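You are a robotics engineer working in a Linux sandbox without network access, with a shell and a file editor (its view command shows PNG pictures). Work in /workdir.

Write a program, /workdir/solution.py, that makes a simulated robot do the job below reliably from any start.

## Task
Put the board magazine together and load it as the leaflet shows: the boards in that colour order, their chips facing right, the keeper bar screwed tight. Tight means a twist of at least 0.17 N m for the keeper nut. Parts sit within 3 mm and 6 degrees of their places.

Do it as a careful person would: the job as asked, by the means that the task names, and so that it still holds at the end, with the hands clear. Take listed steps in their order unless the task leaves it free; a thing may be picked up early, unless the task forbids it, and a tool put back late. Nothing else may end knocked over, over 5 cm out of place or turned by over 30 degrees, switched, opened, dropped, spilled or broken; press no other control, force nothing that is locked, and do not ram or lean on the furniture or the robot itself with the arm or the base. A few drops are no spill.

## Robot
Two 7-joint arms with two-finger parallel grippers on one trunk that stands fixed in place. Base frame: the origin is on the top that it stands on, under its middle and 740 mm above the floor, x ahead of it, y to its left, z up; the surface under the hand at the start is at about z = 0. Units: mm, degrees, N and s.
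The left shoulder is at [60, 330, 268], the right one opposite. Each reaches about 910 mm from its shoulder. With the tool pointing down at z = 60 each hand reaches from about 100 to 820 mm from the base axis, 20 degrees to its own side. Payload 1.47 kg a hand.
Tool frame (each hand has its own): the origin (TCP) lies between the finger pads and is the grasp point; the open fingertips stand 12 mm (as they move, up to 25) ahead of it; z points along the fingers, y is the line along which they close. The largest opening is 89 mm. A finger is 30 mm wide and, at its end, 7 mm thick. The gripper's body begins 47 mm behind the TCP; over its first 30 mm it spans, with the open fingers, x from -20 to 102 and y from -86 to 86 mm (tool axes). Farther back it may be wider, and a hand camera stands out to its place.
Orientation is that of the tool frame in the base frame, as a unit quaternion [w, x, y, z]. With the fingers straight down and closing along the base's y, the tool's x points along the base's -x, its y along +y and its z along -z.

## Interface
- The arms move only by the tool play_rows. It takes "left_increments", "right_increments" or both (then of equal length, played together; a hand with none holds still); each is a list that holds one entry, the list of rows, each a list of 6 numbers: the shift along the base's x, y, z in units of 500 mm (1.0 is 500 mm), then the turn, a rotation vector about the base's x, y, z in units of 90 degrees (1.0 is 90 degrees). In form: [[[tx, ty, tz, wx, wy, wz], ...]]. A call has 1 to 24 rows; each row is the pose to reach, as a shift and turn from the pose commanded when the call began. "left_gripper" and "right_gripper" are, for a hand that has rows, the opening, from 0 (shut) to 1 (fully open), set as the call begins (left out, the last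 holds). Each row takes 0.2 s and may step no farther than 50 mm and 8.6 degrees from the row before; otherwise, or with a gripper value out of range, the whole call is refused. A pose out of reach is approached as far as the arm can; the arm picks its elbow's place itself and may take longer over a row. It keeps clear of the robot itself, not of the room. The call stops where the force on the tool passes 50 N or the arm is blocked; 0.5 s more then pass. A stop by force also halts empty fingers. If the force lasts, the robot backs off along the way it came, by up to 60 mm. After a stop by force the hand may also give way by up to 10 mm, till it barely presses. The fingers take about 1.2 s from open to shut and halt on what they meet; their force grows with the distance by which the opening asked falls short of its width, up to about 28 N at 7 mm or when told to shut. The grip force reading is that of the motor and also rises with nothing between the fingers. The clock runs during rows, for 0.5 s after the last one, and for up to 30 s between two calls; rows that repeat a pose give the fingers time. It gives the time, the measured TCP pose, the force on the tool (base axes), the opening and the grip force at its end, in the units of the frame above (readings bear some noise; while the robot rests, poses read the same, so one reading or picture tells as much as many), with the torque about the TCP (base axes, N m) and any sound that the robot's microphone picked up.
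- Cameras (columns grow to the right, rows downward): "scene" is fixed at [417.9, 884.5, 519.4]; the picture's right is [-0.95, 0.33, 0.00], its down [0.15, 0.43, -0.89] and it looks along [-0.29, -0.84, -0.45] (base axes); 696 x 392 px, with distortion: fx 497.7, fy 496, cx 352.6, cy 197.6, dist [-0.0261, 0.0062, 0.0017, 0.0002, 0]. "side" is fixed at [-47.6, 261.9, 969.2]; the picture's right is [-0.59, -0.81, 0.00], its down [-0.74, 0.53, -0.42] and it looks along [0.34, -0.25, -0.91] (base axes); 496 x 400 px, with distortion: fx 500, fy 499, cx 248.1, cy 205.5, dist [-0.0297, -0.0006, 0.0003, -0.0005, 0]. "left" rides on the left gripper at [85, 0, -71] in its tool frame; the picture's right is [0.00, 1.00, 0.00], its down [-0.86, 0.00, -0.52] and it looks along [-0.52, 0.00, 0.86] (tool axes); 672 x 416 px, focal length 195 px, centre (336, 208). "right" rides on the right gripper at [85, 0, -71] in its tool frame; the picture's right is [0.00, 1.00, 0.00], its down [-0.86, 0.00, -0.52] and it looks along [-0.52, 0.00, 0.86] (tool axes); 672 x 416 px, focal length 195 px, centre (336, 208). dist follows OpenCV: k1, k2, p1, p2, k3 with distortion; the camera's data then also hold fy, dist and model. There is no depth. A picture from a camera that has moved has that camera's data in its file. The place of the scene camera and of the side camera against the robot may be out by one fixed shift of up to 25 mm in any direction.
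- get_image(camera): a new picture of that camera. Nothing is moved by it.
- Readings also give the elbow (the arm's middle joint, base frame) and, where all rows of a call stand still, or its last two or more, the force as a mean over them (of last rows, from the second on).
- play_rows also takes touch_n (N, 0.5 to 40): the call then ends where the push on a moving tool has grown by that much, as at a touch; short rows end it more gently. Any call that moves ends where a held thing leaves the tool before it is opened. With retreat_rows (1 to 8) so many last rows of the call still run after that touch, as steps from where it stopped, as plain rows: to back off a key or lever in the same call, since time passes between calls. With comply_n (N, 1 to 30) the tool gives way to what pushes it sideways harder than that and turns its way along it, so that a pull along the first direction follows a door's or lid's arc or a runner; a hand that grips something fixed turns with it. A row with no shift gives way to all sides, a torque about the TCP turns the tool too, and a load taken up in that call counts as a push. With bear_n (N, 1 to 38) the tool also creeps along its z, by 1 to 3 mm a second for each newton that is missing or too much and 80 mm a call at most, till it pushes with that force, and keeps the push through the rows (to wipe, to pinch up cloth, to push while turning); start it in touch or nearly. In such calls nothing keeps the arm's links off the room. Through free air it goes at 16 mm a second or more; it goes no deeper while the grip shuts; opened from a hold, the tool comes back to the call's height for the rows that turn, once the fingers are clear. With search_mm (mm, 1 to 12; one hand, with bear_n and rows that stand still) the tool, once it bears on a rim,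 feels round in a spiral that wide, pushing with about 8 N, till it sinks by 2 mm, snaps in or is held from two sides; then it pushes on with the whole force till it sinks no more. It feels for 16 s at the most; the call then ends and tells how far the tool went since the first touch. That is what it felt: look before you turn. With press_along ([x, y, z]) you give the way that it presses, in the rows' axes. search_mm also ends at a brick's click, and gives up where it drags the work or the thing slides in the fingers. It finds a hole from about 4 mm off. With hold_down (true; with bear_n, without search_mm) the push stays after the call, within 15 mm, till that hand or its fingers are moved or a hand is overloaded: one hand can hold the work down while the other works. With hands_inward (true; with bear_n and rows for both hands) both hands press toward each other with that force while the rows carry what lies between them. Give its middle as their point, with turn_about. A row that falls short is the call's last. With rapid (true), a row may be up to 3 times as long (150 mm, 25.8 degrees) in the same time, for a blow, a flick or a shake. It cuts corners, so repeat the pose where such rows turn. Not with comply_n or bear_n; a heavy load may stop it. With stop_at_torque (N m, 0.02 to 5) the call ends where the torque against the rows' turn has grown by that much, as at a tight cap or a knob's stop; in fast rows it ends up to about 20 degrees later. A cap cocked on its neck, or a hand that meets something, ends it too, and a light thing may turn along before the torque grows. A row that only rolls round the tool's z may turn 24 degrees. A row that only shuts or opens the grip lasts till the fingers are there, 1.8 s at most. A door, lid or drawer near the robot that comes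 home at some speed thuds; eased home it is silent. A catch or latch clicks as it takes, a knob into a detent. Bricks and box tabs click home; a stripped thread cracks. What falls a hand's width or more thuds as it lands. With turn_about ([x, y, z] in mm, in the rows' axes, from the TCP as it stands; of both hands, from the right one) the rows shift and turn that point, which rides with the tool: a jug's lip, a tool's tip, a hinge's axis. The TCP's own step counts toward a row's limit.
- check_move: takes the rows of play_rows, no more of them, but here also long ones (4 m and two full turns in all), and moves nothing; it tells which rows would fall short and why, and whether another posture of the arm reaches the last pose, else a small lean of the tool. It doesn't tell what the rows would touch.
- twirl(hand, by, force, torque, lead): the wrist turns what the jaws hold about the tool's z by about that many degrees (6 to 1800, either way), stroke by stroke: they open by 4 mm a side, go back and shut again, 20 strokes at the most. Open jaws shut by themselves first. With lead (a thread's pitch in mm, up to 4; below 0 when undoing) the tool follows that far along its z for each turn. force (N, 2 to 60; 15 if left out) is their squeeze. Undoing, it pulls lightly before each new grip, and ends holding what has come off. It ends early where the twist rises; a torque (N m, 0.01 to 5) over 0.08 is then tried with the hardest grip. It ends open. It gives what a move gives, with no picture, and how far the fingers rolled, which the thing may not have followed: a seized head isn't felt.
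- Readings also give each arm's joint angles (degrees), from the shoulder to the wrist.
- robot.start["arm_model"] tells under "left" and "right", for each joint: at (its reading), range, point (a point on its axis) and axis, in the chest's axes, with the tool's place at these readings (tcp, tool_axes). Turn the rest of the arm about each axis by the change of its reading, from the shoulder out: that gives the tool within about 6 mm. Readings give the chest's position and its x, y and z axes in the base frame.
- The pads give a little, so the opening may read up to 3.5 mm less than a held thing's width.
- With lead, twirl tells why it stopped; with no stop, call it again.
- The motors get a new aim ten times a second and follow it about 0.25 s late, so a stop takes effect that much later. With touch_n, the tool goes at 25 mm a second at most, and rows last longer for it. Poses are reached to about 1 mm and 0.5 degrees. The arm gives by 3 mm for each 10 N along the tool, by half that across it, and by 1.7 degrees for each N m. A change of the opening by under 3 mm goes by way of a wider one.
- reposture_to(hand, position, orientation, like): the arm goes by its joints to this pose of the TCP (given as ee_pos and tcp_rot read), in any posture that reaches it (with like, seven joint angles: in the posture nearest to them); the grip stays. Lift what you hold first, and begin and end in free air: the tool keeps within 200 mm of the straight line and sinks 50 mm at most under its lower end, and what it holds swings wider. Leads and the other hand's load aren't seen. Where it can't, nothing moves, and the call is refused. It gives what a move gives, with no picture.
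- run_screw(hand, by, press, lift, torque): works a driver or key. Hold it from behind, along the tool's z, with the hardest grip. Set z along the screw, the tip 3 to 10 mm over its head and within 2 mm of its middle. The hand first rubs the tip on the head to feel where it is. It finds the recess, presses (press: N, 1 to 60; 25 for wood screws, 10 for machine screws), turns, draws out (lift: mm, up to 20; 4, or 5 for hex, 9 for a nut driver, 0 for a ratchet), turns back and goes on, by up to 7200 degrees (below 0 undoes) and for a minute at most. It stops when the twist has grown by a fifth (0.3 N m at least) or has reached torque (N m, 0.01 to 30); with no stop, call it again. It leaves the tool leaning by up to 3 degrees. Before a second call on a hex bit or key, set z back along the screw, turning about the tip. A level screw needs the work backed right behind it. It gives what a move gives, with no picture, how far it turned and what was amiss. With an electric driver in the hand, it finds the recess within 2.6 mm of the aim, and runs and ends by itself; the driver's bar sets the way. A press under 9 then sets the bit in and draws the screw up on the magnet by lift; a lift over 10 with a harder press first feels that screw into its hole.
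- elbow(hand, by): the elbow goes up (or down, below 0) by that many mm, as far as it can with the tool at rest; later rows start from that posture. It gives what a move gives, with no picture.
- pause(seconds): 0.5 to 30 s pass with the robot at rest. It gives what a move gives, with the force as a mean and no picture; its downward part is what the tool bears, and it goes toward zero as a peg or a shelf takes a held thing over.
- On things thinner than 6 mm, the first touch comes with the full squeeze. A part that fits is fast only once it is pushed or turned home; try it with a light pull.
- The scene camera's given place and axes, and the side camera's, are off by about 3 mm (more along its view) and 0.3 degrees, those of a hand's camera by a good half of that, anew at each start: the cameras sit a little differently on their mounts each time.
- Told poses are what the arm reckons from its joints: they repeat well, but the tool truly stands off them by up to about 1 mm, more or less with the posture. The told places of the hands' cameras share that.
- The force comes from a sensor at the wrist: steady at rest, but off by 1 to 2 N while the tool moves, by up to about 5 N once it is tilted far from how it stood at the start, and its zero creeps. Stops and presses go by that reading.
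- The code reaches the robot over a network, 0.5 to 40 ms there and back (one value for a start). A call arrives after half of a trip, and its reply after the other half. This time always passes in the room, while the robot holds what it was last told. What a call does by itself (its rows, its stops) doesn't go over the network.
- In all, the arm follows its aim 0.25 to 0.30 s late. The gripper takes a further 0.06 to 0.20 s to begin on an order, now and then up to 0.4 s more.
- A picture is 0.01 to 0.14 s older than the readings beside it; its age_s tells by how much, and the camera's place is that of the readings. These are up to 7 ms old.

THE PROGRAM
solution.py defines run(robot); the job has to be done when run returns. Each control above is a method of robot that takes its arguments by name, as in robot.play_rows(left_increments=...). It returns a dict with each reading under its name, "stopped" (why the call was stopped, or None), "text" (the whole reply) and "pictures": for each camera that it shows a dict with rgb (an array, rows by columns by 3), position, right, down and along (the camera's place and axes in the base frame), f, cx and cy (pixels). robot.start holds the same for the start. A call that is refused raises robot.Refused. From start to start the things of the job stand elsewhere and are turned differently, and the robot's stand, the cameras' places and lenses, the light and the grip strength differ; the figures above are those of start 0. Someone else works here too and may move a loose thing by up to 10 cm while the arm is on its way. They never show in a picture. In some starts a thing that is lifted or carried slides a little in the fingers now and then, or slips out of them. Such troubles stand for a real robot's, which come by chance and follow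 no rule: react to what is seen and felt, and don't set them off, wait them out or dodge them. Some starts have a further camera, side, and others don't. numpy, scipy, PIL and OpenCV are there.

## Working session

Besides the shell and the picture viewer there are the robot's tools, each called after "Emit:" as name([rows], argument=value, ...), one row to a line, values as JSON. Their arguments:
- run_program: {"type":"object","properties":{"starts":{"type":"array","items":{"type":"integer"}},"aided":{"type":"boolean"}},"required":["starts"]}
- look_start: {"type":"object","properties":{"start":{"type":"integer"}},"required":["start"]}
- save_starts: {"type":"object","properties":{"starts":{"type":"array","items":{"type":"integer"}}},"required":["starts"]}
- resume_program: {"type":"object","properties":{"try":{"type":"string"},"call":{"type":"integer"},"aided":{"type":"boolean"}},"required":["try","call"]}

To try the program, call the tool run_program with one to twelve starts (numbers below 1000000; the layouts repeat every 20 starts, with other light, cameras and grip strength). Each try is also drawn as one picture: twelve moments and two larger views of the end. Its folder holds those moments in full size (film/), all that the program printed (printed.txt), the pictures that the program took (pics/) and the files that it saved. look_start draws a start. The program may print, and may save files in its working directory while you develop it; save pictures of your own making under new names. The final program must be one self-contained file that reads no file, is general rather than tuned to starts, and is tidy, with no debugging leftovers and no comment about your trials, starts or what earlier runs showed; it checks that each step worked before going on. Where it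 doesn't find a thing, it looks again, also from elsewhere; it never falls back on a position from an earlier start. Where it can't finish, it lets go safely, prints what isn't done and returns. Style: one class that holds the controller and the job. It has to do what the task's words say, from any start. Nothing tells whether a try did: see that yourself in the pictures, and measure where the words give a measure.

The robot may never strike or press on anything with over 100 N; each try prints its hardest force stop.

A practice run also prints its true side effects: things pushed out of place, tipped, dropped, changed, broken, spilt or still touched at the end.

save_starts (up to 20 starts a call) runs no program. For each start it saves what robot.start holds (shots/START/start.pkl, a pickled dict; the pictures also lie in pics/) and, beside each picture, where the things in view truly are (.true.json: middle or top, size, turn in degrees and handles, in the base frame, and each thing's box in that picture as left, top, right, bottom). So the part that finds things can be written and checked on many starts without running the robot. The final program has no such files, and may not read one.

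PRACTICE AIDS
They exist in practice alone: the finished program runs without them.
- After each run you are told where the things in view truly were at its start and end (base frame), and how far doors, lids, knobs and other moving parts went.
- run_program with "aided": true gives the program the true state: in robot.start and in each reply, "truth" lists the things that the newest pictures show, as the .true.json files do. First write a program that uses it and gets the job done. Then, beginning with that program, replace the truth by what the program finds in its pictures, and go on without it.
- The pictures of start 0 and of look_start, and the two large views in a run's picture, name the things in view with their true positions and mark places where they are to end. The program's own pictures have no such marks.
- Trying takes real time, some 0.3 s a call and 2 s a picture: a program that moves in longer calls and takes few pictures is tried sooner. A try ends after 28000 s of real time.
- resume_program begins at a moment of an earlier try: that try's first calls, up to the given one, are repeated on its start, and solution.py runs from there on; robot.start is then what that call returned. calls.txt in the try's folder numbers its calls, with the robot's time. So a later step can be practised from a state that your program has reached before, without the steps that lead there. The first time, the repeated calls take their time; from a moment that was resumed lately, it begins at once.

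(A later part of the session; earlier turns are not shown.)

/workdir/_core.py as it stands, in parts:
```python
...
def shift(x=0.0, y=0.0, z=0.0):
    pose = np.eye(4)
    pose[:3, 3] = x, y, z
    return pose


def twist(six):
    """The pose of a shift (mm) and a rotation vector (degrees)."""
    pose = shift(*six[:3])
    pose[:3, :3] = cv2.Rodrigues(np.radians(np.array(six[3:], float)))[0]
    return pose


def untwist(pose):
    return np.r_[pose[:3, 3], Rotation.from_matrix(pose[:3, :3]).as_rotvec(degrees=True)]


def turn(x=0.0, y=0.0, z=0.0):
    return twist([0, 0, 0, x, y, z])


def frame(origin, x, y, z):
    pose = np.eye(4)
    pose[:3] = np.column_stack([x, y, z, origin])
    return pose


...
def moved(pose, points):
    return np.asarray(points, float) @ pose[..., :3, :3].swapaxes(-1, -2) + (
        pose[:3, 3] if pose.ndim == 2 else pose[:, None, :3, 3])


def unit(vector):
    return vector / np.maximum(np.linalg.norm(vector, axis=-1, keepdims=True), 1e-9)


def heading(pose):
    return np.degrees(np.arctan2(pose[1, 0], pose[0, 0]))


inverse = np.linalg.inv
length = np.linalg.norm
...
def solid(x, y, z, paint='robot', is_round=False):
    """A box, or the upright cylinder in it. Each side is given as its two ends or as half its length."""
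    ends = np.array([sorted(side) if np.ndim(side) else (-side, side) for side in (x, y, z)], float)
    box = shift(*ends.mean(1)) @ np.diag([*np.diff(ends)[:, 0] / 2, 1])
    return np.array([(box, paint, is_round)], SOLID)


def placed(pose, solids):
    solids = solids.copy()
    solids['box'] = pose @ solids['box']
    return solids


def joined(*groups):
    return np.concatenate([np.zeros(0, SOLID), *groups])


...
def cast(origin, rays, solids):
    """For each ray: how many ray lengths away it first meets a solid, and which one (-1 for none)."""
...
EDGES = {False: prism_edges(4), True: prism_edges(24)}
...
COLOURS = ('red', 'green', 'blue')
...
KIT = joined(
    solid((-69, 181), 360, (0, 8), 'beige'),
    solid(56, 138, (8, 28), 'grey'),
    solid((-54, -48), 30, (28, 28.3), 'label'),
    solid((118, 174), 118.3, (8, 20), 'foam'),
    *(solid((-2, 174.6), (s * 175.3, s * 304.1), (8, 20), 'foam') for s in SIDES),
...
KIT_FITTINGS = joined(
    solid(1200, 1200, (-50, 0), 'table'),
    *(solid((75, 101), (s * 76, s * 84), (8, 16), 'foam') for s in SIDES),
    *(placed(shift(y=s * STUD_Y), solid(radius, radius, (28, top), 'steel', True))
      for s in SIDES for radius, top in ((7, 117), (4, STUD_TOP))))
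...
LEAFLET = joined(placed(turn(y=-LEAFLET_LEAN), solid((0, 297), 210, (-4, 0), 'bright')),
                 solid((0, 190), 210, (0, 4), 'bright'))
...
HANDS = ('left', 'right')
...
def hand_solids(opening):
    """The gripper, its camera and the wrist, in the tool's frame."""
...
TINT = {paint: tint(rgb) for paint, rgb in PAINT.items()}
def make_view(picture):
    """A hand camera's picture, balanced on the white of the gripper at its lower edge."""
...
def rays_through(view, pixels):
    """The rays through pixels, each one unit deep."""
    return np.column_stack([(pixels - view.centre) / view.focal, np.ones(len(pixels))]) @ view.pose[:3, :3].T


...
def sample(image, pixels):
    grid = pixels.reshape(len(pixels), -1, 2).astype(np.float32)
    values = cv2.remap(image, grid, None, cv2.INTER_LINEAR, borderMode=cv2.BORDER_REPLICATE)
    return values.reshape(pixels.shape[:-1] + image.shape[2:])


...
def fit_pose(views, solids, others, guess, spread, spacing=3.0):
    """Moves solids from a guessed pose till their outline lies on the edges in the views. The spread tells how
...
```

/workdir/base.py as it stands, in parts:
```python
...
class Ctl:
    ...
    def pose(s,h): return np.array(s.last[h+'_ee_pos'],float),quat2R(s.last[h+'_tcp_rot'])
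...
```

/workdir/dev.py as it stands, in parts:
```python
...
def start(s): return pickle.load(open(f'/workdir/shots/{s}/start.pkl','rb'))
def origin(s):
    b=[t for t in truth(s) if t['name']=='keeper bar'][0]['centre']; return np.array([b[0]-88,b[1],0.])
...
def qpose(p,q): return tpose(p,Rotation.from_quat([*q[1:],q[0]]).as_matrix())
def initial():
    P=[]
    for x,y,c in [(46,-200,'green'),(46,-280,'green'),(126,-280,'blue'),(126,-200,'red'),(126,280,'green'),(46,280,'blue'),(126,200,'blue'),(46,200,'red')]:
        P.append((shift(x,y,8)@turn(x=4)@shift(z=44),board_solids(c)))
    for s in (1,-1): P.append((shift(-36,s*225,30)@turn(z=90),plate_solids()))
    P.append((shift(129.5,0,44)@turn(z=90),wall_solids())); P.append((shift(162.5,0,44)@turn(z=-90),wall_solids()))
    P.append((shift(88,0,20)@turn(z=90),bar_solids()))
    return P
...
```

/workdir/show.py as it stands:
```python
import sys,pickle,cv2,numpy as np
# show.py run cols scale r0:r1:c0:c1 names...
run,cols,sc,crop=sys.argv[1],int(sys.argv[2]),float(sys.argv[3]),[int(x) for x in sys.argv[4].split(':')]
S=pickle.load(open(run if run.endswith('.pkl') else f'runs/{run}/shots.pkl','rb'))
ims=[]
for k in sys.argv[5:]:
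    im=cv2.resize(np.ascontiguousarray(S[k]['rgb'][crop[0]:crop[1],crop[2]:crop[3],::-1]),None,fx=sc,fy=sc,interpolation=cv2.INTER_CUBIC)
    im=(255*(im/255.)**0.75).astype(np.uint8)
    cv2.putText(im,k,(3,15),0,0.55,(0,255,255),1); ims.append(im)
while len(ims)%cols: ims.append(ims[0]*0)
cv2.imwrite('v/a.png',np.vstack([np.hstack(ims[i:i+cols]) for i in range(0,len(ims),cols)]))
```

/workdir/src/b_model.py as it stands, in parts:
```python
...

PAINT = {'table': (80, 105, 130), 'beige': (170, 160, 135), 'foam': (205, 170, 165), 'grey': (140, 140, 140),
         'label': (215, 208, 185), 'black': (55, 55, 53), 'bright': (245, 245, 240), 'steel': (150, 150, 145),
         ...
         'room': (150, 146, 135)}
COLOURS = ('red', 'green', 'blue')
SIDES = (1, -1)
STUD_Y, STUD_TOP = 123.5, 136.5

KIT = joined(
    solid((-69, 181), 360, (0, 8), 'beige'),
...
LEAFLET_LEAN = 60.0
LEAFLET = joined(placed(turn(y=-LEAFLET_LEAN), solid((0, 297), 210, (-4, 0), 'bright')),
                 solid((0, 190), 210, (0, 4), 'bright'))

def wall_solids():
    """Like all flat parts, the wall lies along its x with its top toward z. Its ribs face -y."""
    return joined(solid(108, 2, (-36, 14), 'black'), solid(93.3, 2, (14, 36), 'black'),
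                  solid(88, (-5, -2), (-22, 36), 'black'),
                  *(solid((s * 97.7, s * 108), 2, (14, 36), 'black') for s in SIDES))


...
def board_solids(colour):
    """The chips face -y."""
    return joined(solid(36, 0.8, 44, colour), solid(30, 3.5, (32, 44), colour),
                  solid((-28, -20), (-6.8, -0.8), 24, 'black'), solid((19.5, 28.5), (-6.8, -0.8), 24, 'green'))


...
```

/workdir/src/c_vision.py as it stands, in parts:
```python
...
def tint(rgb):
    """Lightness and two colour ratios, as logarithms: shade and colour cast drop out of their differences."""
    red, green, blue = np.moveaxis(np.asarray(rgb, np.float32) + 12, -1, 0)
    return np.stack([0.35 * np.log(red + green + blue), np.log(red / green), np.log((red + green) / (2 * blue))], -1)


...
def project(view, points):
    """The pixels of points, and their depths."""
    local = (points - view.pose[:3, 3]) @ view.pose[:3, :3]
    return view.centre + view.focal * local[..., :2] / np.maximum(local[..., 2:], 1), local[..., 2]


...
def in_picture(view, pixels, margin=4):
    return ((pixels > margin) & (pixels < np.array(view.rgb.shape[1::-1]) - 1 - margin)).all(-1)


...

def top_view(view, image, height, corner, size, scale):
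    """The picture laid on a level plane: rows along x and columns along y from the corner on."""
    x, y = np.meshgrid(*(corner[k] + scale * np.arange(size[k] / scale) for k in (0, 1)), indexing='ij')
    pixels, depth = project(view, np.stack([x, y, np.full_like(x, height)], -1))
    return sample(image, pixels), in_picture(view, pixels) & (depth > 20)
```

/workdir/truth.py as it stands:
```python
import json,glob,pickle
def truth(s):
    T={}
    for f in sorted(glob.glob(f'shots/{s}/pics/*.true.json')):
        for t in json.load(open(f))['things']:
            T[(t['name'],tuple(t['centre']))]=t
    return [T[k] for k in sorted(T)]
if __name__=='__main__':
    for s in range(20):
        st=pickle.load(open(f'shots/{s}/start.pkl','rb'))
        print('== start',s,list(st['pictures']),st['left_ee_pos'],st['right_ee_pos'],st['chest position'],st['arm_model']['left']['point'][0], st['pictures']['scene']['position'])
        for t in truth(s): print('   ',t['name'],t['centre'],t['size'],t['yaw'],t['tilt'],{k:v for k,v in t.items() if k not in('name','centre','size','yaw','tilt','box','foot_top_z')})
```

View /workdir/v/a.png

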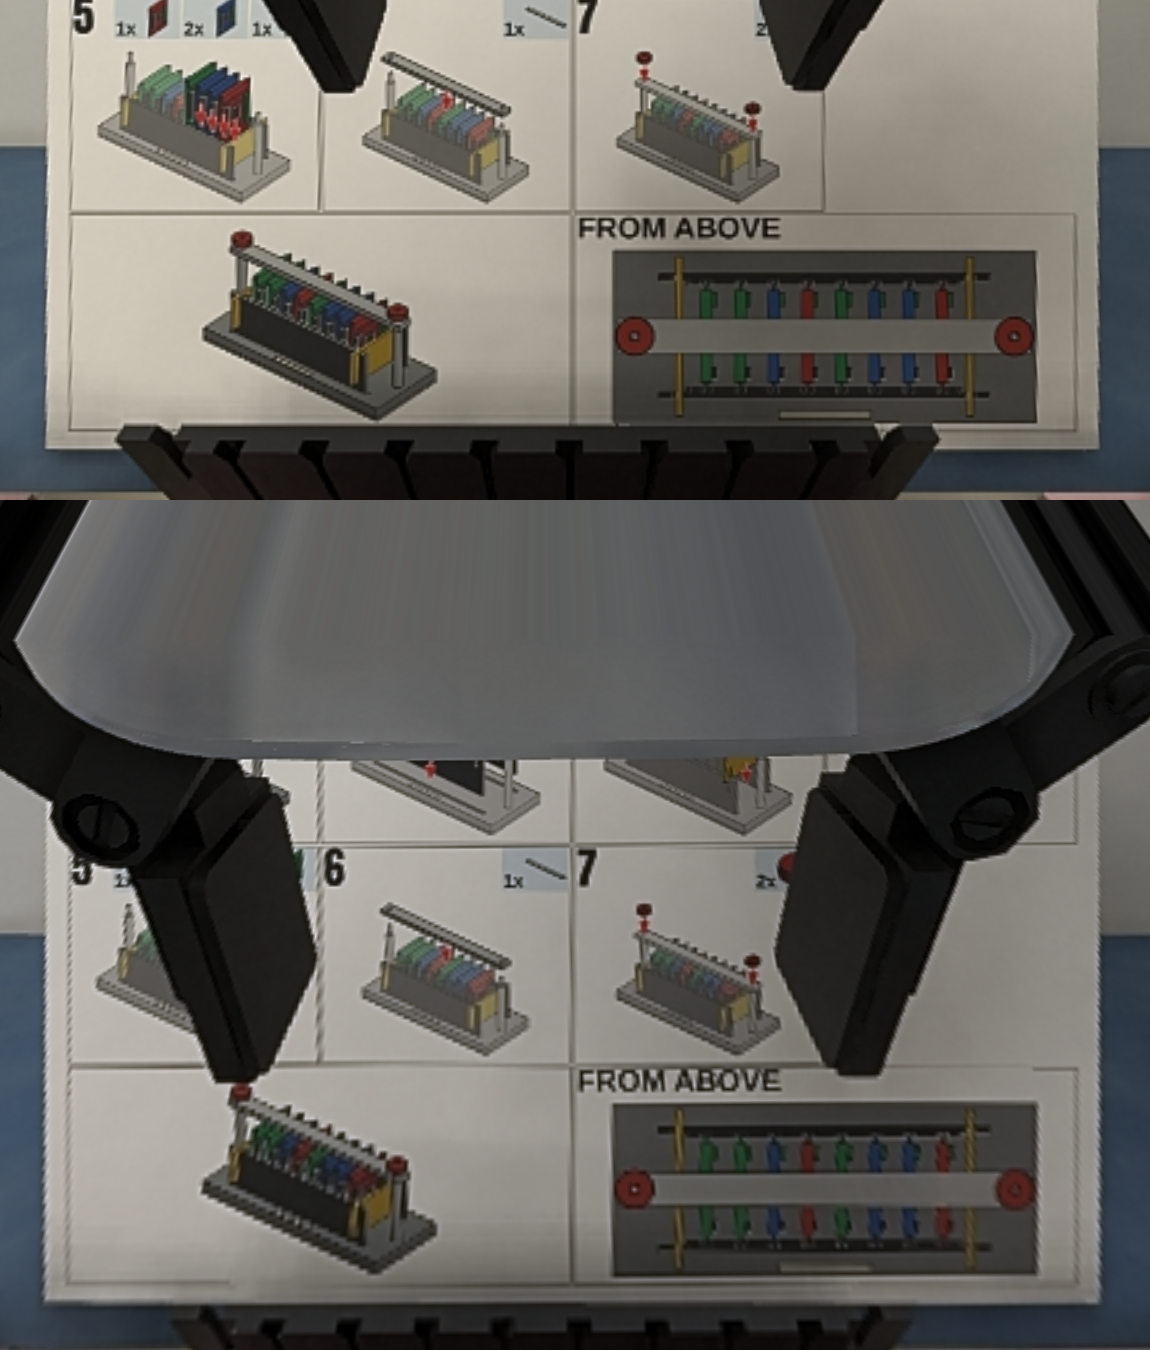

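View /workdir/v/b.png

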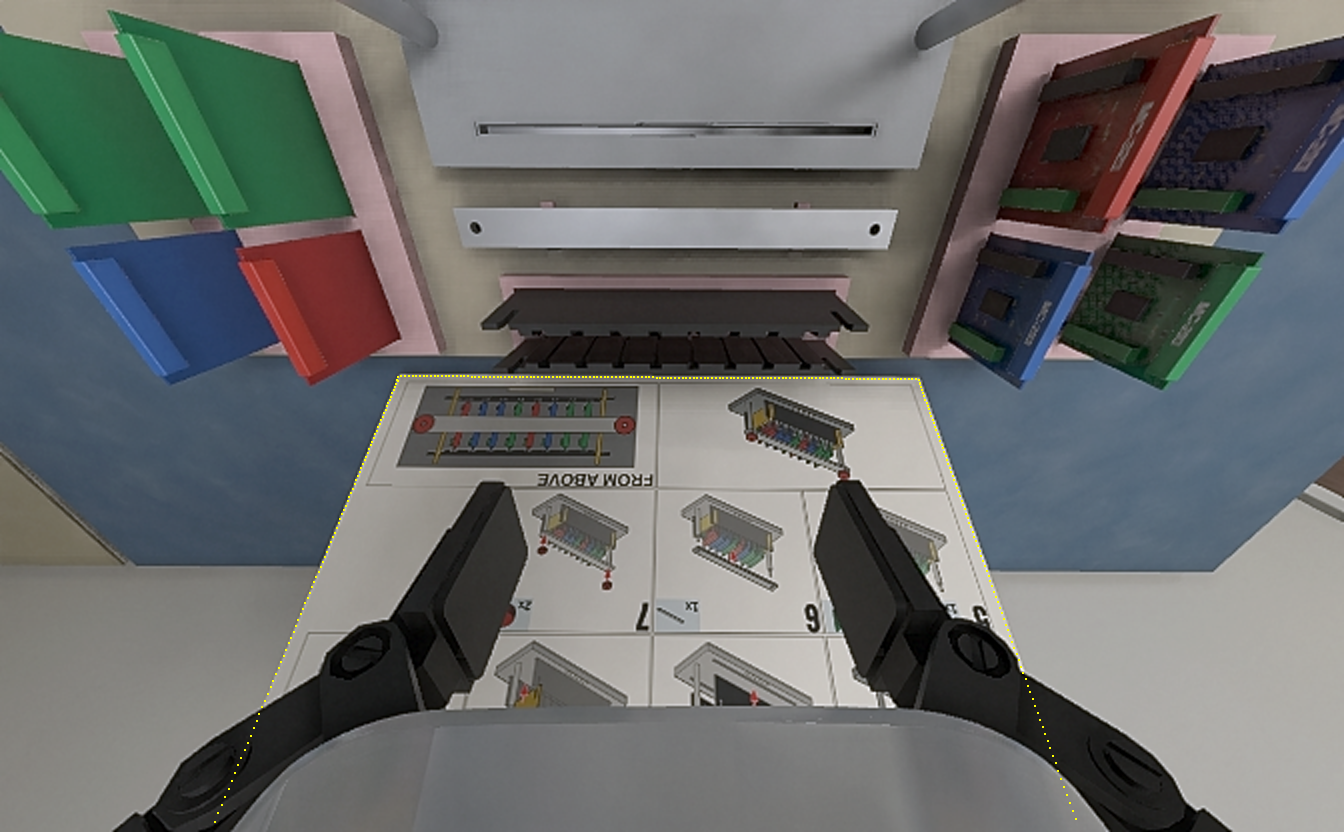

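```bash
cd /workdir && cat > t4.py <<'E'
from dev import *
import collections
D=collections.defaultdict(list)
def add(v,scene,tag):
    g=np.stack(np.meshgrid(np.arange(4,668,4),np.arange(4,412,4)),-1); sh=g.shape[:2]; g=g.reshape(-1,2).astype(float)
    rays=rays_through(v,g); r,hit=cast(v.pose[:3,3],rays,scene)
    H=hit.reshape(sh).astype(np.float32); same=(cv2.dilate(H,np.ones((3,3)))==cv2.erode(H,np.ones((3,3)))).ravel()
    P=v.pose[:3,3]+rays*np.where(np.isfinite(r),r,0)[:,None]
    t=sample(v.tint,g)
    for i in np.unique(hit[same]):
        if i<0: continue
        m=same&(hit==i); pt=str(scene['paint'][i])
        if pt=='table': m&=(np.abs(P[:,0]-50)<250)&(np.abs(P[:,1])<480)
        if pt in COLOURS:
            loc=moved(inverse(scene['box'][i]),P[m]).mean(0); sz=length(scene['box'][i][:3,:3],axis=0)
            pt+='-chip' if sz[1]<1 and loc[1]<0 else ''
        if m.sum(): D[pt].append(t[m][np.random.permutation(m.sum())[:60]])
parts=joined(*(placed(T,s) for T,s in initial()))
for s in range(20):
    st=start(s); K=shift(*origin(s))
    lf=[t for t in truth(s) if 'leaf' in t['name']]
    if not lf: continue
    L=inverse(K)@shift(*lf[0]['centre'][:2],4)@turn(z=lf[0]['yaw']+90)@shift(x=-96.5)
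    LL=placed(L,LEAFLET); LL['paint']='paper'
    for h in HANDS:
        v=make_view(st['pictures'][h]); v.pose=inverse(K)@v.told
        v.robot=joined(*(placed(inverse(K)@qpose(st[g+'_ee_pos'],st[g+'_tcp_rot']),hand_solids(88.8)) for g in HANDS))
        T,q=fit_pose([v],KIT,joined(KIT_FITTINGS,parts),np.eye(4),[4,4,1.5,.2,.2,.7],5); v.pose=inverse(T)@v.pose
        add(v,joined(KIT,KIT_FITTINGS,parts,LL,v.robot),s)
for k,x in D.items():
    x=np.vstack(x); print(f'{k:12s}',len(x),*(np.percentile(x[:,i],[3,20,50,80,97]) for i in range(3)),TINT.get(k))
pickle.dump(dict(D),open('tints.pkl','wb'))
im=np.full((900,900,3),255,np.uint8)
cols={'table':(200,150,100),'red':(0,0,255),'red-chip':(0,0,120),'green':(0,200,0),'green-chip':(0,90,0),'blue':(255,0,0),'blue-chip':(120,0,60),'yellow':(0,200,220),'black':(0,0,0),'foam':(200,150,255),'beige':(120,170,190),'grey':(150,150,150)}
for k,c in cols.items():
    for t in np.vstack(D[k])[:2500]: cv2.circle(im,(int(400+t[1]*330),int(450-t[2]*330)),1,c,-1)
for a in np.arange(-1,1.6,.5): cv2.line(im,(int(400+a*330),0),(int(400+a*330),900),(220,220,220)); cv2.line(im,(0,int(450-a*330)),(900,int(450-a*330)),(220,220,220))
cv2.imwrite('v/a.png',im)
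E
python3 t4.py
```

```text
beige        1800 [1.87 1.98 2.06 2.14 2.21] [0.04 0.05 0.05 0.06 0.08] [0.11 0.13 0.14 0.15 0.17] [2.18 0.06 0.19]
grey         1740 [1.77 2.11 2.15 2.19 2.23] [-0.02 -0.01 -0.01 -0.    0.01] [-0.05 -0.04 -0.03 -0.02 -0.  ] [2.14 0.   0.  ]
foam         4233 [1.77 1.9  2.04 2.15 2.21] [0.17 0.19 0.2  0.22 0.24] [0.06 0.08 0.09 0.11 0.17] [2.22 0.18 0.12]
table        1800 [1.88 1.94 2.   2.05 2.13] [-0.21 -0.19 -0.17 -0.15 -0.13] [-0.28 -0.26 -0.25 -0.23 -0.2 ] [ 2.05 -0.24 -0.31]
green        1932 [1.69 1.81 1.86 1.89 1.97] [-0.97 -0.87 -0.8  -0.72 -0.61] [0.05 0.07 0.09 0.11 0.16] [ 1.97 -0.91  0.26]
blue         1076 [1.7  1.82 1.87 1.9  1.99] [-0.48 -0.42 -0.37 -0.31 -0.06] [-0.76 -0.7  -0.66 -0.62 -0.35] [ 2.02 -0.48 -0.84]
red          928 [1.72 1.83 1.88 1.91 1.97] [0.78 0.95 0.99 1.03 1.1 ] [0.51 0.58 0.61 0.65 0.83] [1.99 1.16 0.74]
green-chip   415 [1.46 1.57 1.64 1.71 1.78] [-0.53 -0.2  -0.1   0.11  0.19] [0.   0.07 0.11 0.14 0.19] None
blue-chip    793 [1.46 1.56 1.64 1.72 1.81] [-0.15 -0.04  0.08  0.15  0.23] [-0.4  -0.26 -0.17  0.03  0.13] None
bright       1598 [2.1  2.19 2.25 2.3  2.34] [-0.02 -0.01 -0.    0.01  0.02] [-0.06 -0.05 -0.03 -0.01 -0.  ] [2.32 0.   0.02]
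paper        1972 [1.81 2.   2.19 2.26 2.32] [-0.03  0.01  0.02  0.03  0.09] [-0.03  0.03  0.05  0.07  0.22] None
robot        9085 [1.32 1.57 1.71 2.1  2.25] [-0.05 -0.01  0.01  0.03  0.07] [-0.04 -0.    0.02  0.05  0.11] None
steel        159 [1.91 1.94 2.   2.04 2.08] [-0.04 -0.02 -0.01  0.02  0.06] [-0.08 -0.05 -0.03  0.01  0.09] [2.16 0.   0.03]
red-chip     524 [1.5  1.58 1.65 1.71 1.8 ] [0.07 0.18 0.48 0.65 0.76] [0.06 0.13 0.31 0.44 0.54] None
yellow       71 [1.94 1.99 2.07 2.14 2.17] [0.12 0.14 0.17 0.22 0.23] [0.66 0.7  0.92 1.06 1.36] [2.14 0.15 1.16]
black        417 [1.49 1.64 1.71 1.78 1.94] [0.03 0.11 0.15 0.19 0.24] [-0.02  0.04  0.08  0.11  0.19] [1.85 0.   0.03]
label        17 [2.25 2.26 2.26 2.27 2.27] [0.01 0.01 0.03 0.03 0.04] [0.04 0.05 0.07 0.07 0.08] [2.26 0.03 0.13]
```

View /workdir/v/a.png

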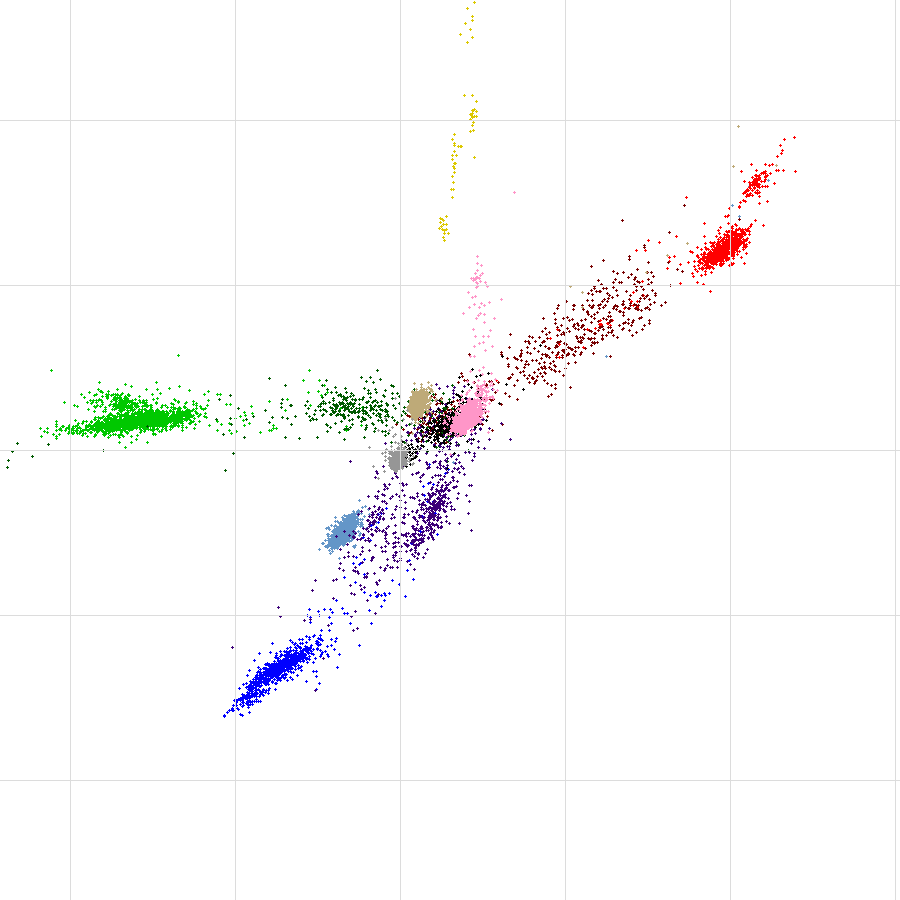

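```bash
cd /workdir && python3 show.py 012_start0 3 1.6 0:330:150:520 plain edge obl chips dn laid && cp v/a.png v/b.png && python3 - <<'E'
import pickle,cv2,numpy as np
ims=[]
for s,k in ((3,'lost38'),(1,'lost46'),(4,'lost10'),(4,'lost13')):
    S=pickle.load(open(f'runs/011_start{s}/shots.pkl','rb')); ims.append(S[k]['rgb'][:,:,::-1])
cv2.imwrite('v/a.png',np.vstack([np.hstack(ims[:2]),np.hstack(ims[2:])]))
E
```

```text
(no output)
```

View /workdir/v/b.png

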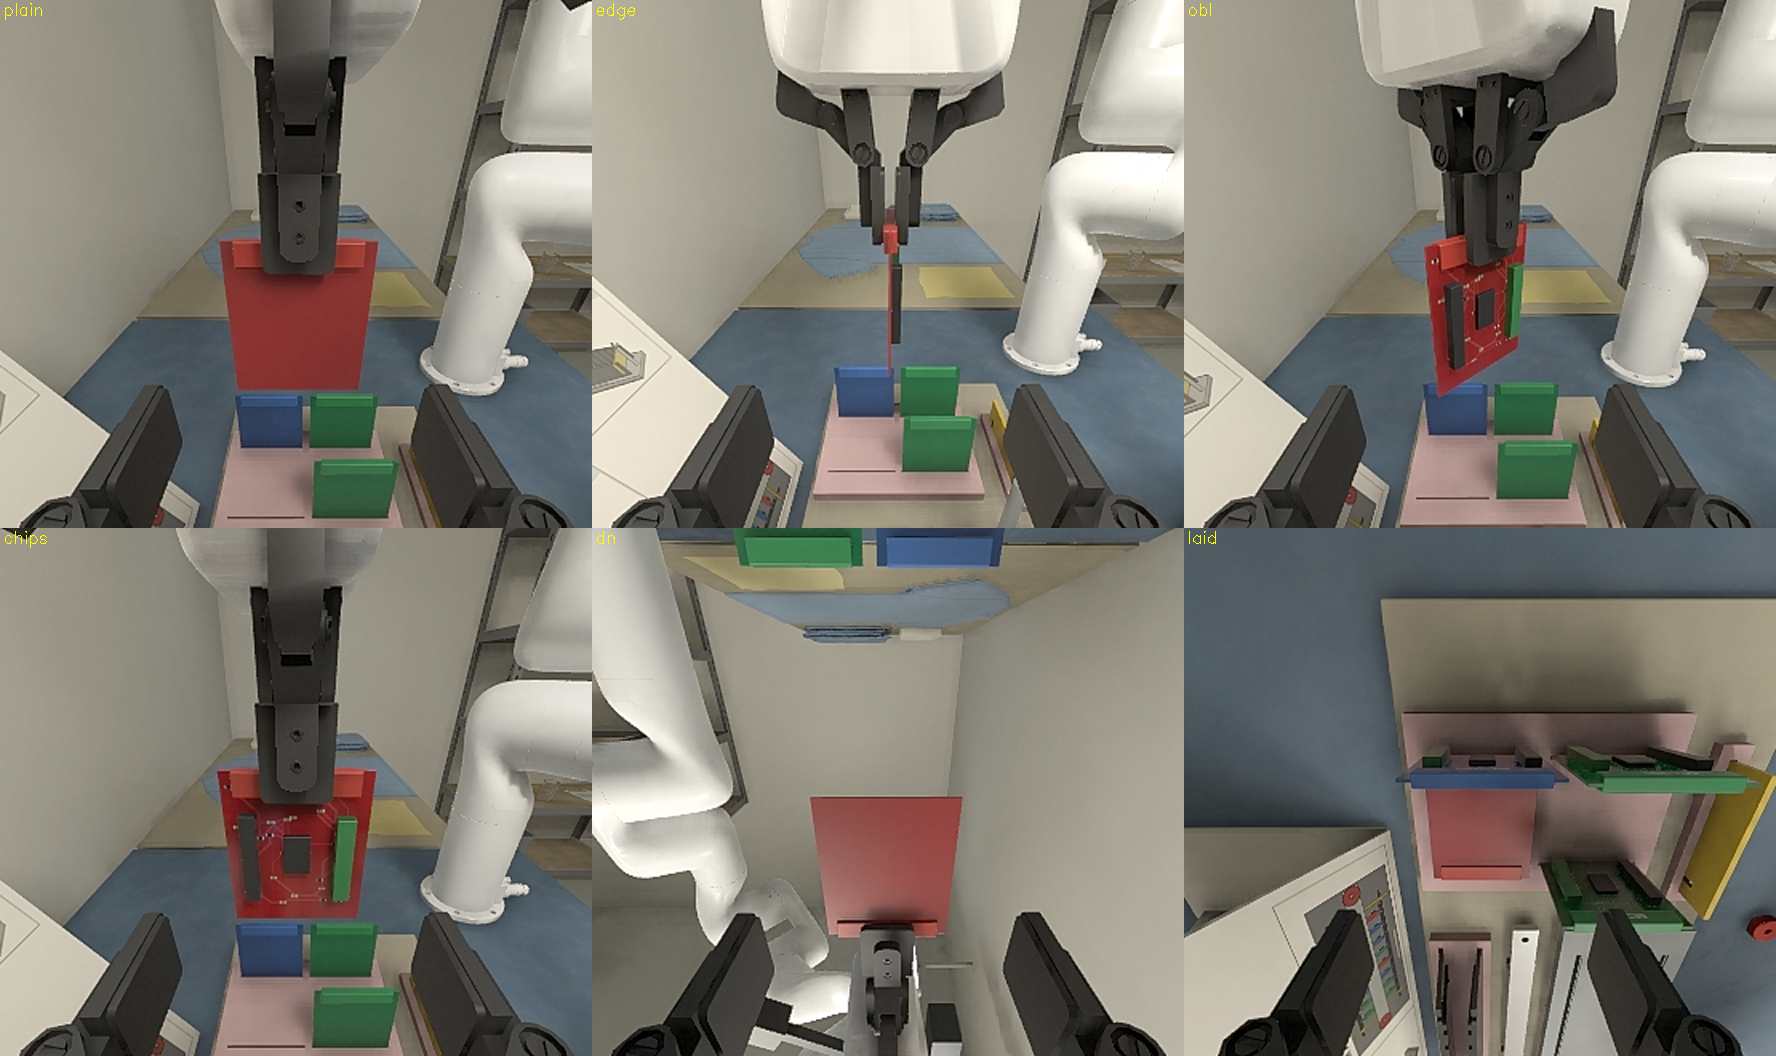

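View /workdir/v/a.png

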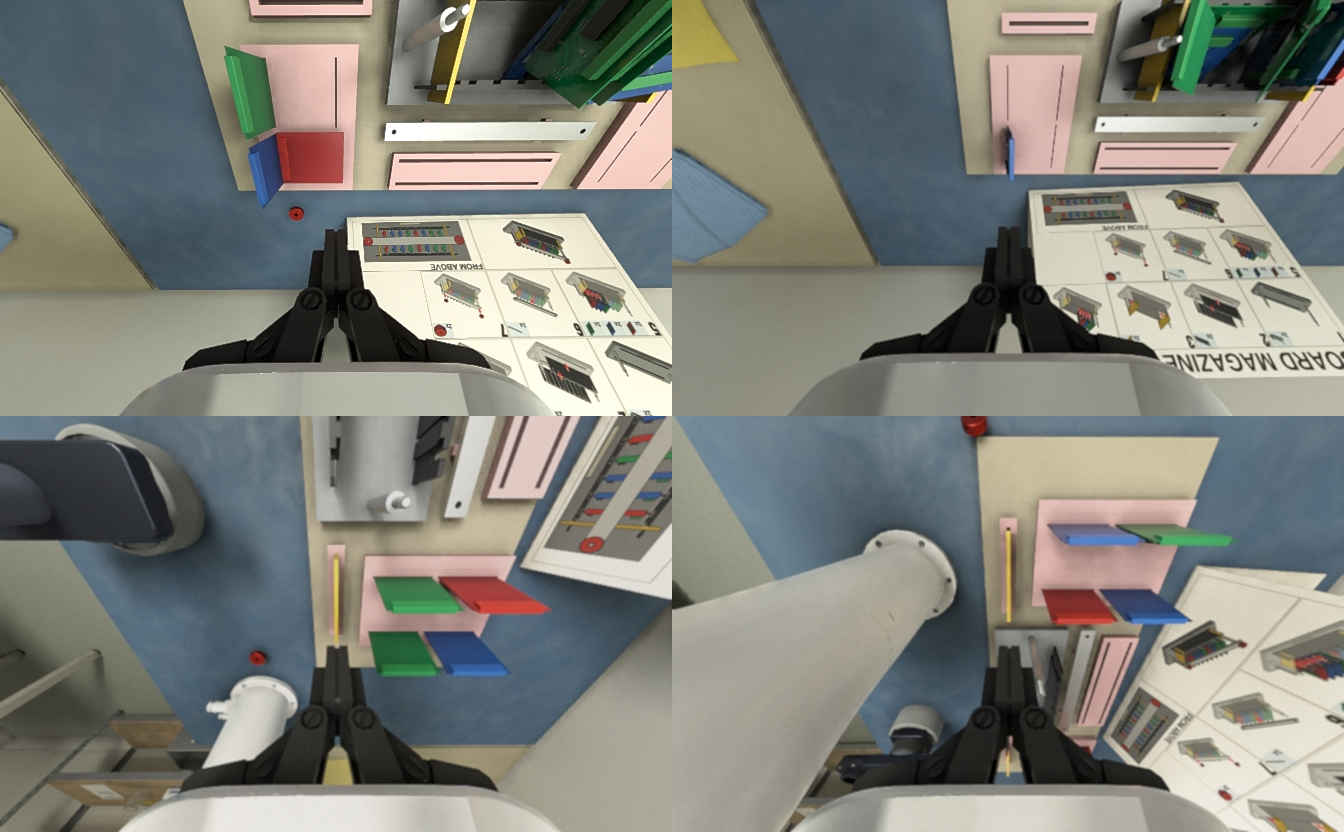

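```bash
cd /workdir && python3 - <<'E'
import re
s=open('src/b_model.py').read()
a=s.index("PAINT = {"); b=s.index("COLOURS =")
s=s[:a]+"""PAINT = {'table': (72, 88, 106), 'beige': (134, 126, 110), 'foam': (166, 135, 135), 'grey': (136, 137, 141),
         'label': (200, 194, 182), 'black': (36, 35, 34), 'groove': (8, 8, 8), 'bright': (205, 205, 210),
         'steel': (100, 101, 104), 'yellow': (156, 130, 44), 'red': (125, 36, 36), 'green': (34, 96, 58),
         'blue': (33, 56, 104), 'paper': (175, 172, 165), 'room': (140, 137, 128)}
"""+s[b:]
s=s.replace("STUD_Y, STUD_TOP = 123.5, 136.5","STUD_Y, STUD_TOP = 123.5, 136.5\nWALL_X, PLATE_Y = 38.3, 95.5\nGROOVES = 77.0 - 22.0 * np.arange(8)")
s=s.replace("""solid((0, 297), 210, (-4, 0), 'bright')),
                 solid((0, 190), 210, (0, 4), 'bright'))""","""solid((0, 297), 210, (-4, 0), 'paper')),
                 solid((0, 190), 210, (-4, 0), 'paper'))
PLAN_HEIGHT, PLAN_Y, PLAN_SCALE = 45.6, -99.8, 0.614""")
s=s.replace("""                  *(solid((s * 97.7, s * 108), 2, (14, 36), 'black') for s in SIDES))""","""                  *(solid((s * 97.7, s * 108), 2, (14, 36), 'black') for s in SIDES),
                  *(solid((x - 1.2, x + 1.2), (-5.05, -4.9), (-22, 30), 'groove') for x in GROOVES))""")
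s=s.replace("""solid((19.5, 28.5), (-6.8, -0.8), 24, 'green'))""","""solid((19.5, 28.5), (-6.8, -0.8), 24, 'green'),
                  solid(7, (-3.3, -0.8), (-8, 13), 'black'))""")
open('src/b_model.py','w').write(s)

s=open('src/c_vision.py').read()
s=s[:s.index("def top_view")]+'''def misfit(tints, expected):
    """From 0 to 1: how unlike the expected tint these are, with allowance for light and shade."""
    change = tints - expected
    light = np.maximum(np.maximum(change[..., 0] - 0.17, -change[..., 0] - 0.27), 0) / 0.1
    colour = length(change[..., 1:], axis=-1) / (0.09 + 0.5 * length(expected[..., 1:], axis=-1)
                                                 + 0.4 * np.maximum(1.95 - expected[..., 0], 0))
    return np.minimum(light ** 2 + colour ** 2, 1)


def find_kit(view):
    """The kit's rough place in the frame of the view's pose, by sliding its colours over the table."""
    cell, reach = 5, 400
    x, y = np.mgrid[-350:950:cell, -900:900:cell]
    pixels, depth = project(view, np.stack([x, y, np.full_like(x, 15)], -1))
    tints, seen = sample(view.tint, pixels), in_picture(view, pixels) & (depth > 20)
    gain = {paint: ((misfit(tints, TINT['table']) - misfit(tints, TINT[paint]) - 0.4) * seen).astype(np.float32)
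            for paint in ('beige', 'grey', 'foam')}
    across = np.mgrid[-reach:reach:cell, -reach:reach:cell]
    rays = np.column_stack([*across.reshape(2, -1), np.full(across[0].size, -1e5)])
    found = []
    for yaw in range(-40, 41, 2):
        hit = cast((0, 0, 1e5), rays, placed(turn(z=yaw), KIT))[1].reshape(across[0].shape)
        paints = np.append(KIT['paint'], 'table')[hit]
        score = sum(cv2.matchTemplate(gain[paint], np.float32(paints == paint), cv2.TM_CCORR) for paint in gain)
        best = np.unravel_index(score.argmax(), score.shape)
        found.append((score[best], x[best] + reach, y[best] + reach, yaw))
    return shift(*max(found)[1:3]) @ turn(z=max(found)[3])


def calibrate(views):
    """How the camera truly sits on its mount: the correction with which the kit stands still in all views."""
    def errors(unknown):
        mount, kit = twist(unknown[:6]), shift(*unknown[6:8]) @ turn(z=unknown[8])
        return np.concatenate([unknown[:6] / (2, 2, 3, 0.25, 0.25, 0.25)] + [
            untwist(inverse(view.told @ mount) @ kit @ view.pose) / (0.8, 0.8, 0.8, 0.12, 0.12, 0.12) for view in views])

    kit = views[0].told @ inverse(views[0].pose)
    return twist(least_squares(errors, np.r_[np.zeros(6), kit[:2, 3], heading(kit)], loss='soft_l1').x[:6])


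def blobs(mask, least):
    """The middles of the patches of a mask, the largest first."""
    _, _, stats, middles = cv2.connectedComponentsWithStats(mask.astype(np.uint8))
    order = 1 + np.argsort(-stats[1:, cv2.CC_STAT_AREA])
    return middles[order[stats[order, cv2.CC_STAT_AREA] >= least]]


def colour_at(view, points):
    """The paint of a board or a plate that shows at these points, or None."""
    pixels, depth = project(view, points)
    if not (in_picture(view, pixels) & (depth > 20)).all():
        return None
    hue = np.median(sample(view.tint, pixels), 0)[1:]
    paint = max((*COLOURS, 'yellow'), key=lambda paint: unit(TINT[paint][1:]) @ hue)
    return paint if unit(TINT[paint][1:]) @ hue > max(0.25, 0.85 * length(hue)) else None


def read_leaflet(view):
    """Finds the leaflet's plan of the magazine by its two red nuts. Gives the leaflet's pose and the boards'
    colours from left to right, or None."""
    sheet = shift(z=4) @ turn(y=-LEAFLET_LEAN)
    plan = shift(PLAN_HEIGHT, PLAN_Y) @ np.diag([PLAN_SCALE, PLAN_SCALE, 1, 1])
    middle, eye = (sheet @ plan)[:3, 3], view.pose[:3, 3]
    rays = rays_through(view, blobs(view.tint[..., 1] > 0.5, 20))
    spots = [eye + ray * (middle[2] - eye[2]) / ray[2] for ray in rays if ray[2] < -0.1]
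    for left, right in ((a, b) for a in spots for b in spots if a[1] - b[1] > 90):
        scale = length(left - right) / (2 * STUD_Y * PLAN_SCALE)
        if abs(scale - 1) > 0.08:
            continue
        left, right = (eye + (spot - eye) / scale for spot in (left, right))
        along = unit(left - right)
        leaflet = frame((left + right) / 2, np.cross(along, (0, 0, 1)), along, (0, 0, 1)) @ shift(*-middle)
        colours = [colour_at(view, moved(leaflet @ sheet @ plan, [(s * x, y, 0) for s in SIDES for x in range(15, 27)]))
                   for y in GROOVES]
        if all(colour in COLOURS for colour in colours):
            return leaflet @ shift(z=4 - leaflet[2, 3]), colours
    return None


def compare(view, known):
    """Notes in the view how far away the known things are at each pixel, and how unlike them the pixel looks."""
    stride, scene, (height, width) = 4, joined(known, view.robot), view.rgb.shape[:2]
    rows, columns = np.mgrid[stride / 2:height:stride, stride / 2:width:stride] - 0.5
    rays = rays_through(view, np.column_stack([columns.ravel(), rows.ravel()]))
    reach, hit = (np.concatenate(column).reshape(rows.shape) for column in zip(
        *(cast(view.pose[:3, 3], some, scene) for some in np.array_split(rays, 8))))
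    paints = np.append(scene['paint'], 'robot')[hit]
    paints[(reach > 900) | np.isin(paints, ('paper', 'steel'))] = 'robot'

    def enlarged(coarse):
        return cv2.resize(coarse.astype(np.float32), (width, height), interpolation=cv2.INTER_NEAREST)

    view.depth, view.odd = enlarged(np.minimum(reach, 2000)), np.ones((height, width), np.float32)
    for paint in np.unique(paints):
        near = cv2.dilate(enlarged(paints == paint), np.ones((7, 7))) > 0
        view.odd[near] = np.minimum(view.odd[near], misfit(view.tint[near], TINT[paint]) if paint in TINT else 0)


def evidence(views, solids):
    """In pixels: how much better the solids explain what the compared views show than the known things do."""
    total, tints = 0.0, np.array([TINT[paint] for paint in solids['paint']])
    for view in views:
        corners, depth = project(view, moved(solids['box'], EDGES[False][:, 0]).reshape(-1, 3))
        low, high = np.clip([corners.min(0), corners.max(0) + 1], 0, view.rgb.shape[1::-1]).astype(int)
        rows, columns = np.mgrid[low[1]:high[1], low[0]:high[0]].reshape(2, -1)
        if len(rows) and depth.min() > 5:
            reach, hit = cast(view.pose[:3, 3], rays_through(view, np.column_stack([columns, rows])), solids)
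            gain = view.odd[rows, columns] - misfit(view.tint[rows, columns], tints[hit])
            total += gain[reach < view.depth[rows, columns] + 5].sum()
    return total


def surface(piece, random, count=90):
    """Points spread over a solid's surface, with outward normals as long as the area that each stands for."""
    half = length(piece['box'][:3, :3], axis=0)
    areas = 8 * half.prod() / half
    axis = random.choice(3, count, p=areas / areas.sum())
    points = random.uniform(-1, 1, (count, 3))
    normals = np.eye(3)[axis] * np.sign(points)
    points = np.where(normals, normals, points)
    if piece['round']:
        points[:, :2] = unit(points[:, :2]) * np.abs(points[:, :2]).max(1, keepdims=True)
        normals[axis < 2] = points[axis < 2] * (1, 1, 0)
    return moved(piece['box'], points), normals * areas.sum() / count


def search_poses(views, bulk):
    """Rough poses for one solid anywhere in the compared views: a swarm of poses closes in on the
    unexplained pixels of its colour. Gives the best few that differ."""
    random = np.random.default_rng(0)
    points, normals = surface(bulk, random)
    gains = [view.odd - misfit(view.tint, TINT[bulk['paint']]) for view in views]
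    seeds = []
    for view, gain in zip(views, gains):
        rows, columns = np.nonzero(cv2.erode(gain, np.ones((3, 3))) > 0.4)
        rays = rays_through(view, np.column_stack([columns, rows]))
        seeds.append(view.pose[:3, 3] + rays * view.depth[rows, columns, None]
                     - rays / np.maximum(-rays[:, 2:], 0.3) * random.exponential(20, (len(rays), 1)))
    seeds = np.vstack(seeds)
    if len(seeds) < 8:
        return []

    def scores(poses):
        at, outward = moved(poses, points), normals @ poses[:, :3, :3].swapaxes(1, 2)
        total = -20.0 * np.maximum(-at[..., 2].min(1) - 1, 0)
        for view, gain in zip(views, gains):
            pixels, depth = project(view, at)
            area = np.maximum((outward * (view.pose[:3, 3] - at)).sum(2), 0) * view.focal ** 2 / np.maximum(depth, 60) ** 3
            shown = in_picture(view, pixels) & (depth > 20) & (depth < sample(view.depth, pixels) + 5)
            total += (sample(gain, pixels) * area * shown).sum(1)
        return total

    def random_poses(turns, places):
        poses = np.tile(np.eye(4), (len(places), 1, 1))
        poses[:, :3, :3], poses[:, :3, 3] = turns.as_matrix(), places
        return poses

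    angles = random.uniform(0, 360, (3000, 3))
    angles[:2000, 1] = 90 * random.integers(2, size=2000)
    angles[:1500, 2] = 0
    swarm = random_poses(Rotation.from_euler('ZXY', angles, degrees=True), seeds[random.integers(len(seeds), size=3000)])
    swarm = swarm[np.argsort(-scores(swarm))[:150]]
    for scale in np.geomspace(1, 0.06, 18):
        steps = random.normal(size=(len(swarm) * 12, 6)) * scale * (12, 12, 12, 20, 20, 20)
        steps[::12] = 0
        tried = np.repeat(swarm, 12, 0) @ random_poses(Rotation.from_rotvec(steps[:, 3:], degrees=True), steps[:, :3])
        score = scores(tried).reshape(-1, 12)
        best = (12 * np.arange(len(swarm)) + score.argmax(1))[np.argsort(-score.max(1))]
        swarm = tried[best[:max(30, int(0.85 * len(best)))]]
    different = []
    for pose in swarm:
        if all(length((pose - other)[:3, 3]) > 8 or np.abs(np.diag(pose[:3, :3].T @ other[:3, :3])).max() < 0.97
               for other in different):
            different.append(pose)
    return different[:3]
'''
open('src/c_vision.py','w').write(s)
E
cat > t5.py <<'E'
from dev import *
parts=joined(*(placed(T,s) for T,s in initial()))
for s in range(20):
    st=start(s); K=shift(*origin(s))
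    for h in HANDS:
        v=make_view(st['pictures'][h]); v.pose=v.told
        t=time.time(); K0=find_kit(v); t1=time.time()-t
        v.pose=inverse(K)@v.told
        v.robot=joined(*(placed(inverse(K)@qpose(st[g+'_ee_pos'],st[g+'_tcp_rot']),hand_solids(88.8)) for g in HANDS))
        T,q=fit_pose([v],KIT,joined(KIT_FITTINGS,parts),np.eye(4),[4,4,1.5,.2,.2,.7],5); v.pose=inverse(T)@v.pose
        r=read_leaflet(v)
        lf=[t for t in truth(s) if 'leaf' in t['name']]
        e=''
        if r and lf:
            L=inverse(K)@shift(*lf[0]['centre'][:2],4)@turn(z=lf[0]['yaw']+90)@shift(x=-96.5); e=untwist(inverse(L)@r[0])[[0,1,2,5]]
        print(s,h[0],v.told[:3,3].round(),untwist(inverse(K)@K0)[[0,1,5]],round(t1,1),round(q,2),r and ''.join(c[0] for c in r[1]),e)
E
python3 t5.py
```

```text
0 l [366. 239. 334.] [-4. -5.  0.] 1.0 0.88 ggbrgbbr [-0.05 -0.64  0.   -0.09]
0 r [ 279. -144.  409.] [-4.  5.  0.] 1.0 0.76 ggbrgbbr [-0.91 -1.83  0.   -0.1 ]
1 l [320. 223. 364.] [-4. -5.  0.] 0.9 0.77 ggbrgbbr [-0.93  0.16  0.   -0.4 ]
1 r [ 341. -181.  346.] [-4.  0.  0.] 0.9 0.67 ggbrgbbr [-0.65 -1.57  0.   -0.52]
2 l [351. 155. 363.] [-4. -5.  0.] 0.9 0.8 ggbrgbbr [-0.28 -1.14  0.    0.29]
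2 r [ 318. -228.  357.] [-4.  5.  0.] 1.0 0.75 ggbrgbbr [ 1.75 -1.6   0.    0.15]
3 l [302.  54. 402.] [-4. -5.  0.] 1.0 0.78 ggbrgbbr [ 0.46 -1.28  0.   -0.24]
3 r [ 293. -267.  394.] [1. 5. 0.] 0.9 0.77 ggbrgbbr [-1.2  -1.97  0.   -0.02]
4 l [348. 159. 362.] [-4. -5.  0.] 0.9 0.88 ggbrgbbr [ 0.2  -1.54  0.    0.35]
4 r [ 375. -178.  337.] [-4.  0.  0.] 0.9 0.92 ggbrgbbr [ 0.42 -1.13  0.    0.63]
5 l [292. 107. 382.] [-4. -5.  0.] 0.9 0.9 ggbrgbbr 
5 r [ 268. -169.  398.] [1. 5. 0.] 0.9 0.89 ggbrgbbr 
6 l [301.  66. 354.] [1. 0. 0.] 0.9 0.84 None 
6 r [ 298. -259.  384.] [1. 5. 0.] 0.9 0.83 ggbrgbbr 
7 l [303. 250. 403.] [-4.  0.  0.] 0.9 0.88 ggbrgbbr [-0.97 -0.41  0.    0.16]
7 r [295. -93. 384.] [-4.  5.  0.] 0.9 0.81 ggbrgbbr [-1.07 -2.61  0.    0.37]
8 l [272. 162. 413.] [-4.  0.  0.] 0.9 0.77 None 
8 r [ 278. -146.  406.] [-4.  5.  0.] 0.9 0.82 ggbrgbbr [-0.71 -2.79  0.    0.43]
9 l [343. 177. 330.] [-4.  0.  0.] 0.9 0.73 ggbrgbbr [ 0.7  -0.81  0.   -0.08]
9 r [ 354. -148.  330.] [-4.  0.  0.] 0.9 0.89 ggbrgbbr [ 0.29 -1.5   0.    0.15]
10 l [322. 218. 340.] [-4.  0.  0.] 0.9 0.79 ggbrgbbr [ 1.16 -1.84  0.    0.17]
10 r [ 325. -215.  332.] [1. 5. 0.] 0.9 0.65 ggbrgbbr [-0.96 -3.54  0.    0.49]
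11 l [275. 156. 416.] [1. 0. 0.] 0.9 0.9 None 
11 r [ 327. -212.  363.] [1. 0. 0.] 0.9 0.83 None 
12 l [284. 133. 395.] [1. 0. 0.] 0.9 0.81 ggbrgbbr [-0.97 -0.19  0.   -0.18]
12 r [ 351. -250.  364.] [1. 0. 0.] 0.9 0.81 ggbrgbbr [ 0.01 -1.    0.   -0.16]
13 l [333. 200. 337.] [1. 0. 0.] 0.9 0.67 ggbrgbbr [ 0.94 -0.11  0.   -0.35]
13 r [ 342. -177.  350.] [-4.  5.  0.] 0.9 0.8 ggbrgbbr [ 0.21 -0.25  0.   -0.33]
14 l [344. 174. 334.] [-4. -5.  0.] 0.9 0.86 ggbrgbbr [ 0.24 -0.27  0.   -0.32]
14 r [ 289. -118.  392.] [-4.  5.  0.] 0.9 0.81 ggbrgbbr [-1.04 -1.45  0.   -0.15]
15 l [362. 218. 390.] [-4.  0.  0.] 0.9 0.79 ggbrgbbr [ 0.44 -2.07  0.    0.47]
15 r [ 269. -169.  408.] [1. 0. 0.] 0.9 0.87 ggbrgbbr [-0.48 -1.81  0.    0.69]
16 l [304. 251. 377.] [ 1. -5.  0.] 0.9 0.83 ggbrgbbr 
16 r [ 293. -103.  388.] [1. 0. 0.] 0.9 0.84 None 
17 l [289. 271. 431.] [-4. -5.  0.] 0.9 0.93 None 
17 r [ 291. -108.  370.] [-4.  5.  0.] 0.9 0.83 ggbrgbbr 
18 l [276. 153. 411.] [1. 0. 0.] 0.9 0.9 ggbrgbbr [-1.2  -0.52  0.   -0.15]
18 r [ 288. -119.  426.] [1. 5. 0.] 0.9 0.81 ggbrgbbr [-1.92 -2.36  0.    0.08]
19 l [334. 197. 324.] [-4. -5.  0.] 0.9 0.73 ggbrgbbr [-0.13  0.25  0.   -0.53]
19 r [ 279. -142.  392.] [-4.  5.  0.] 1.0 0.73 ggbrgbbr [-1.03 -0.76  0.   -0.55]
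```

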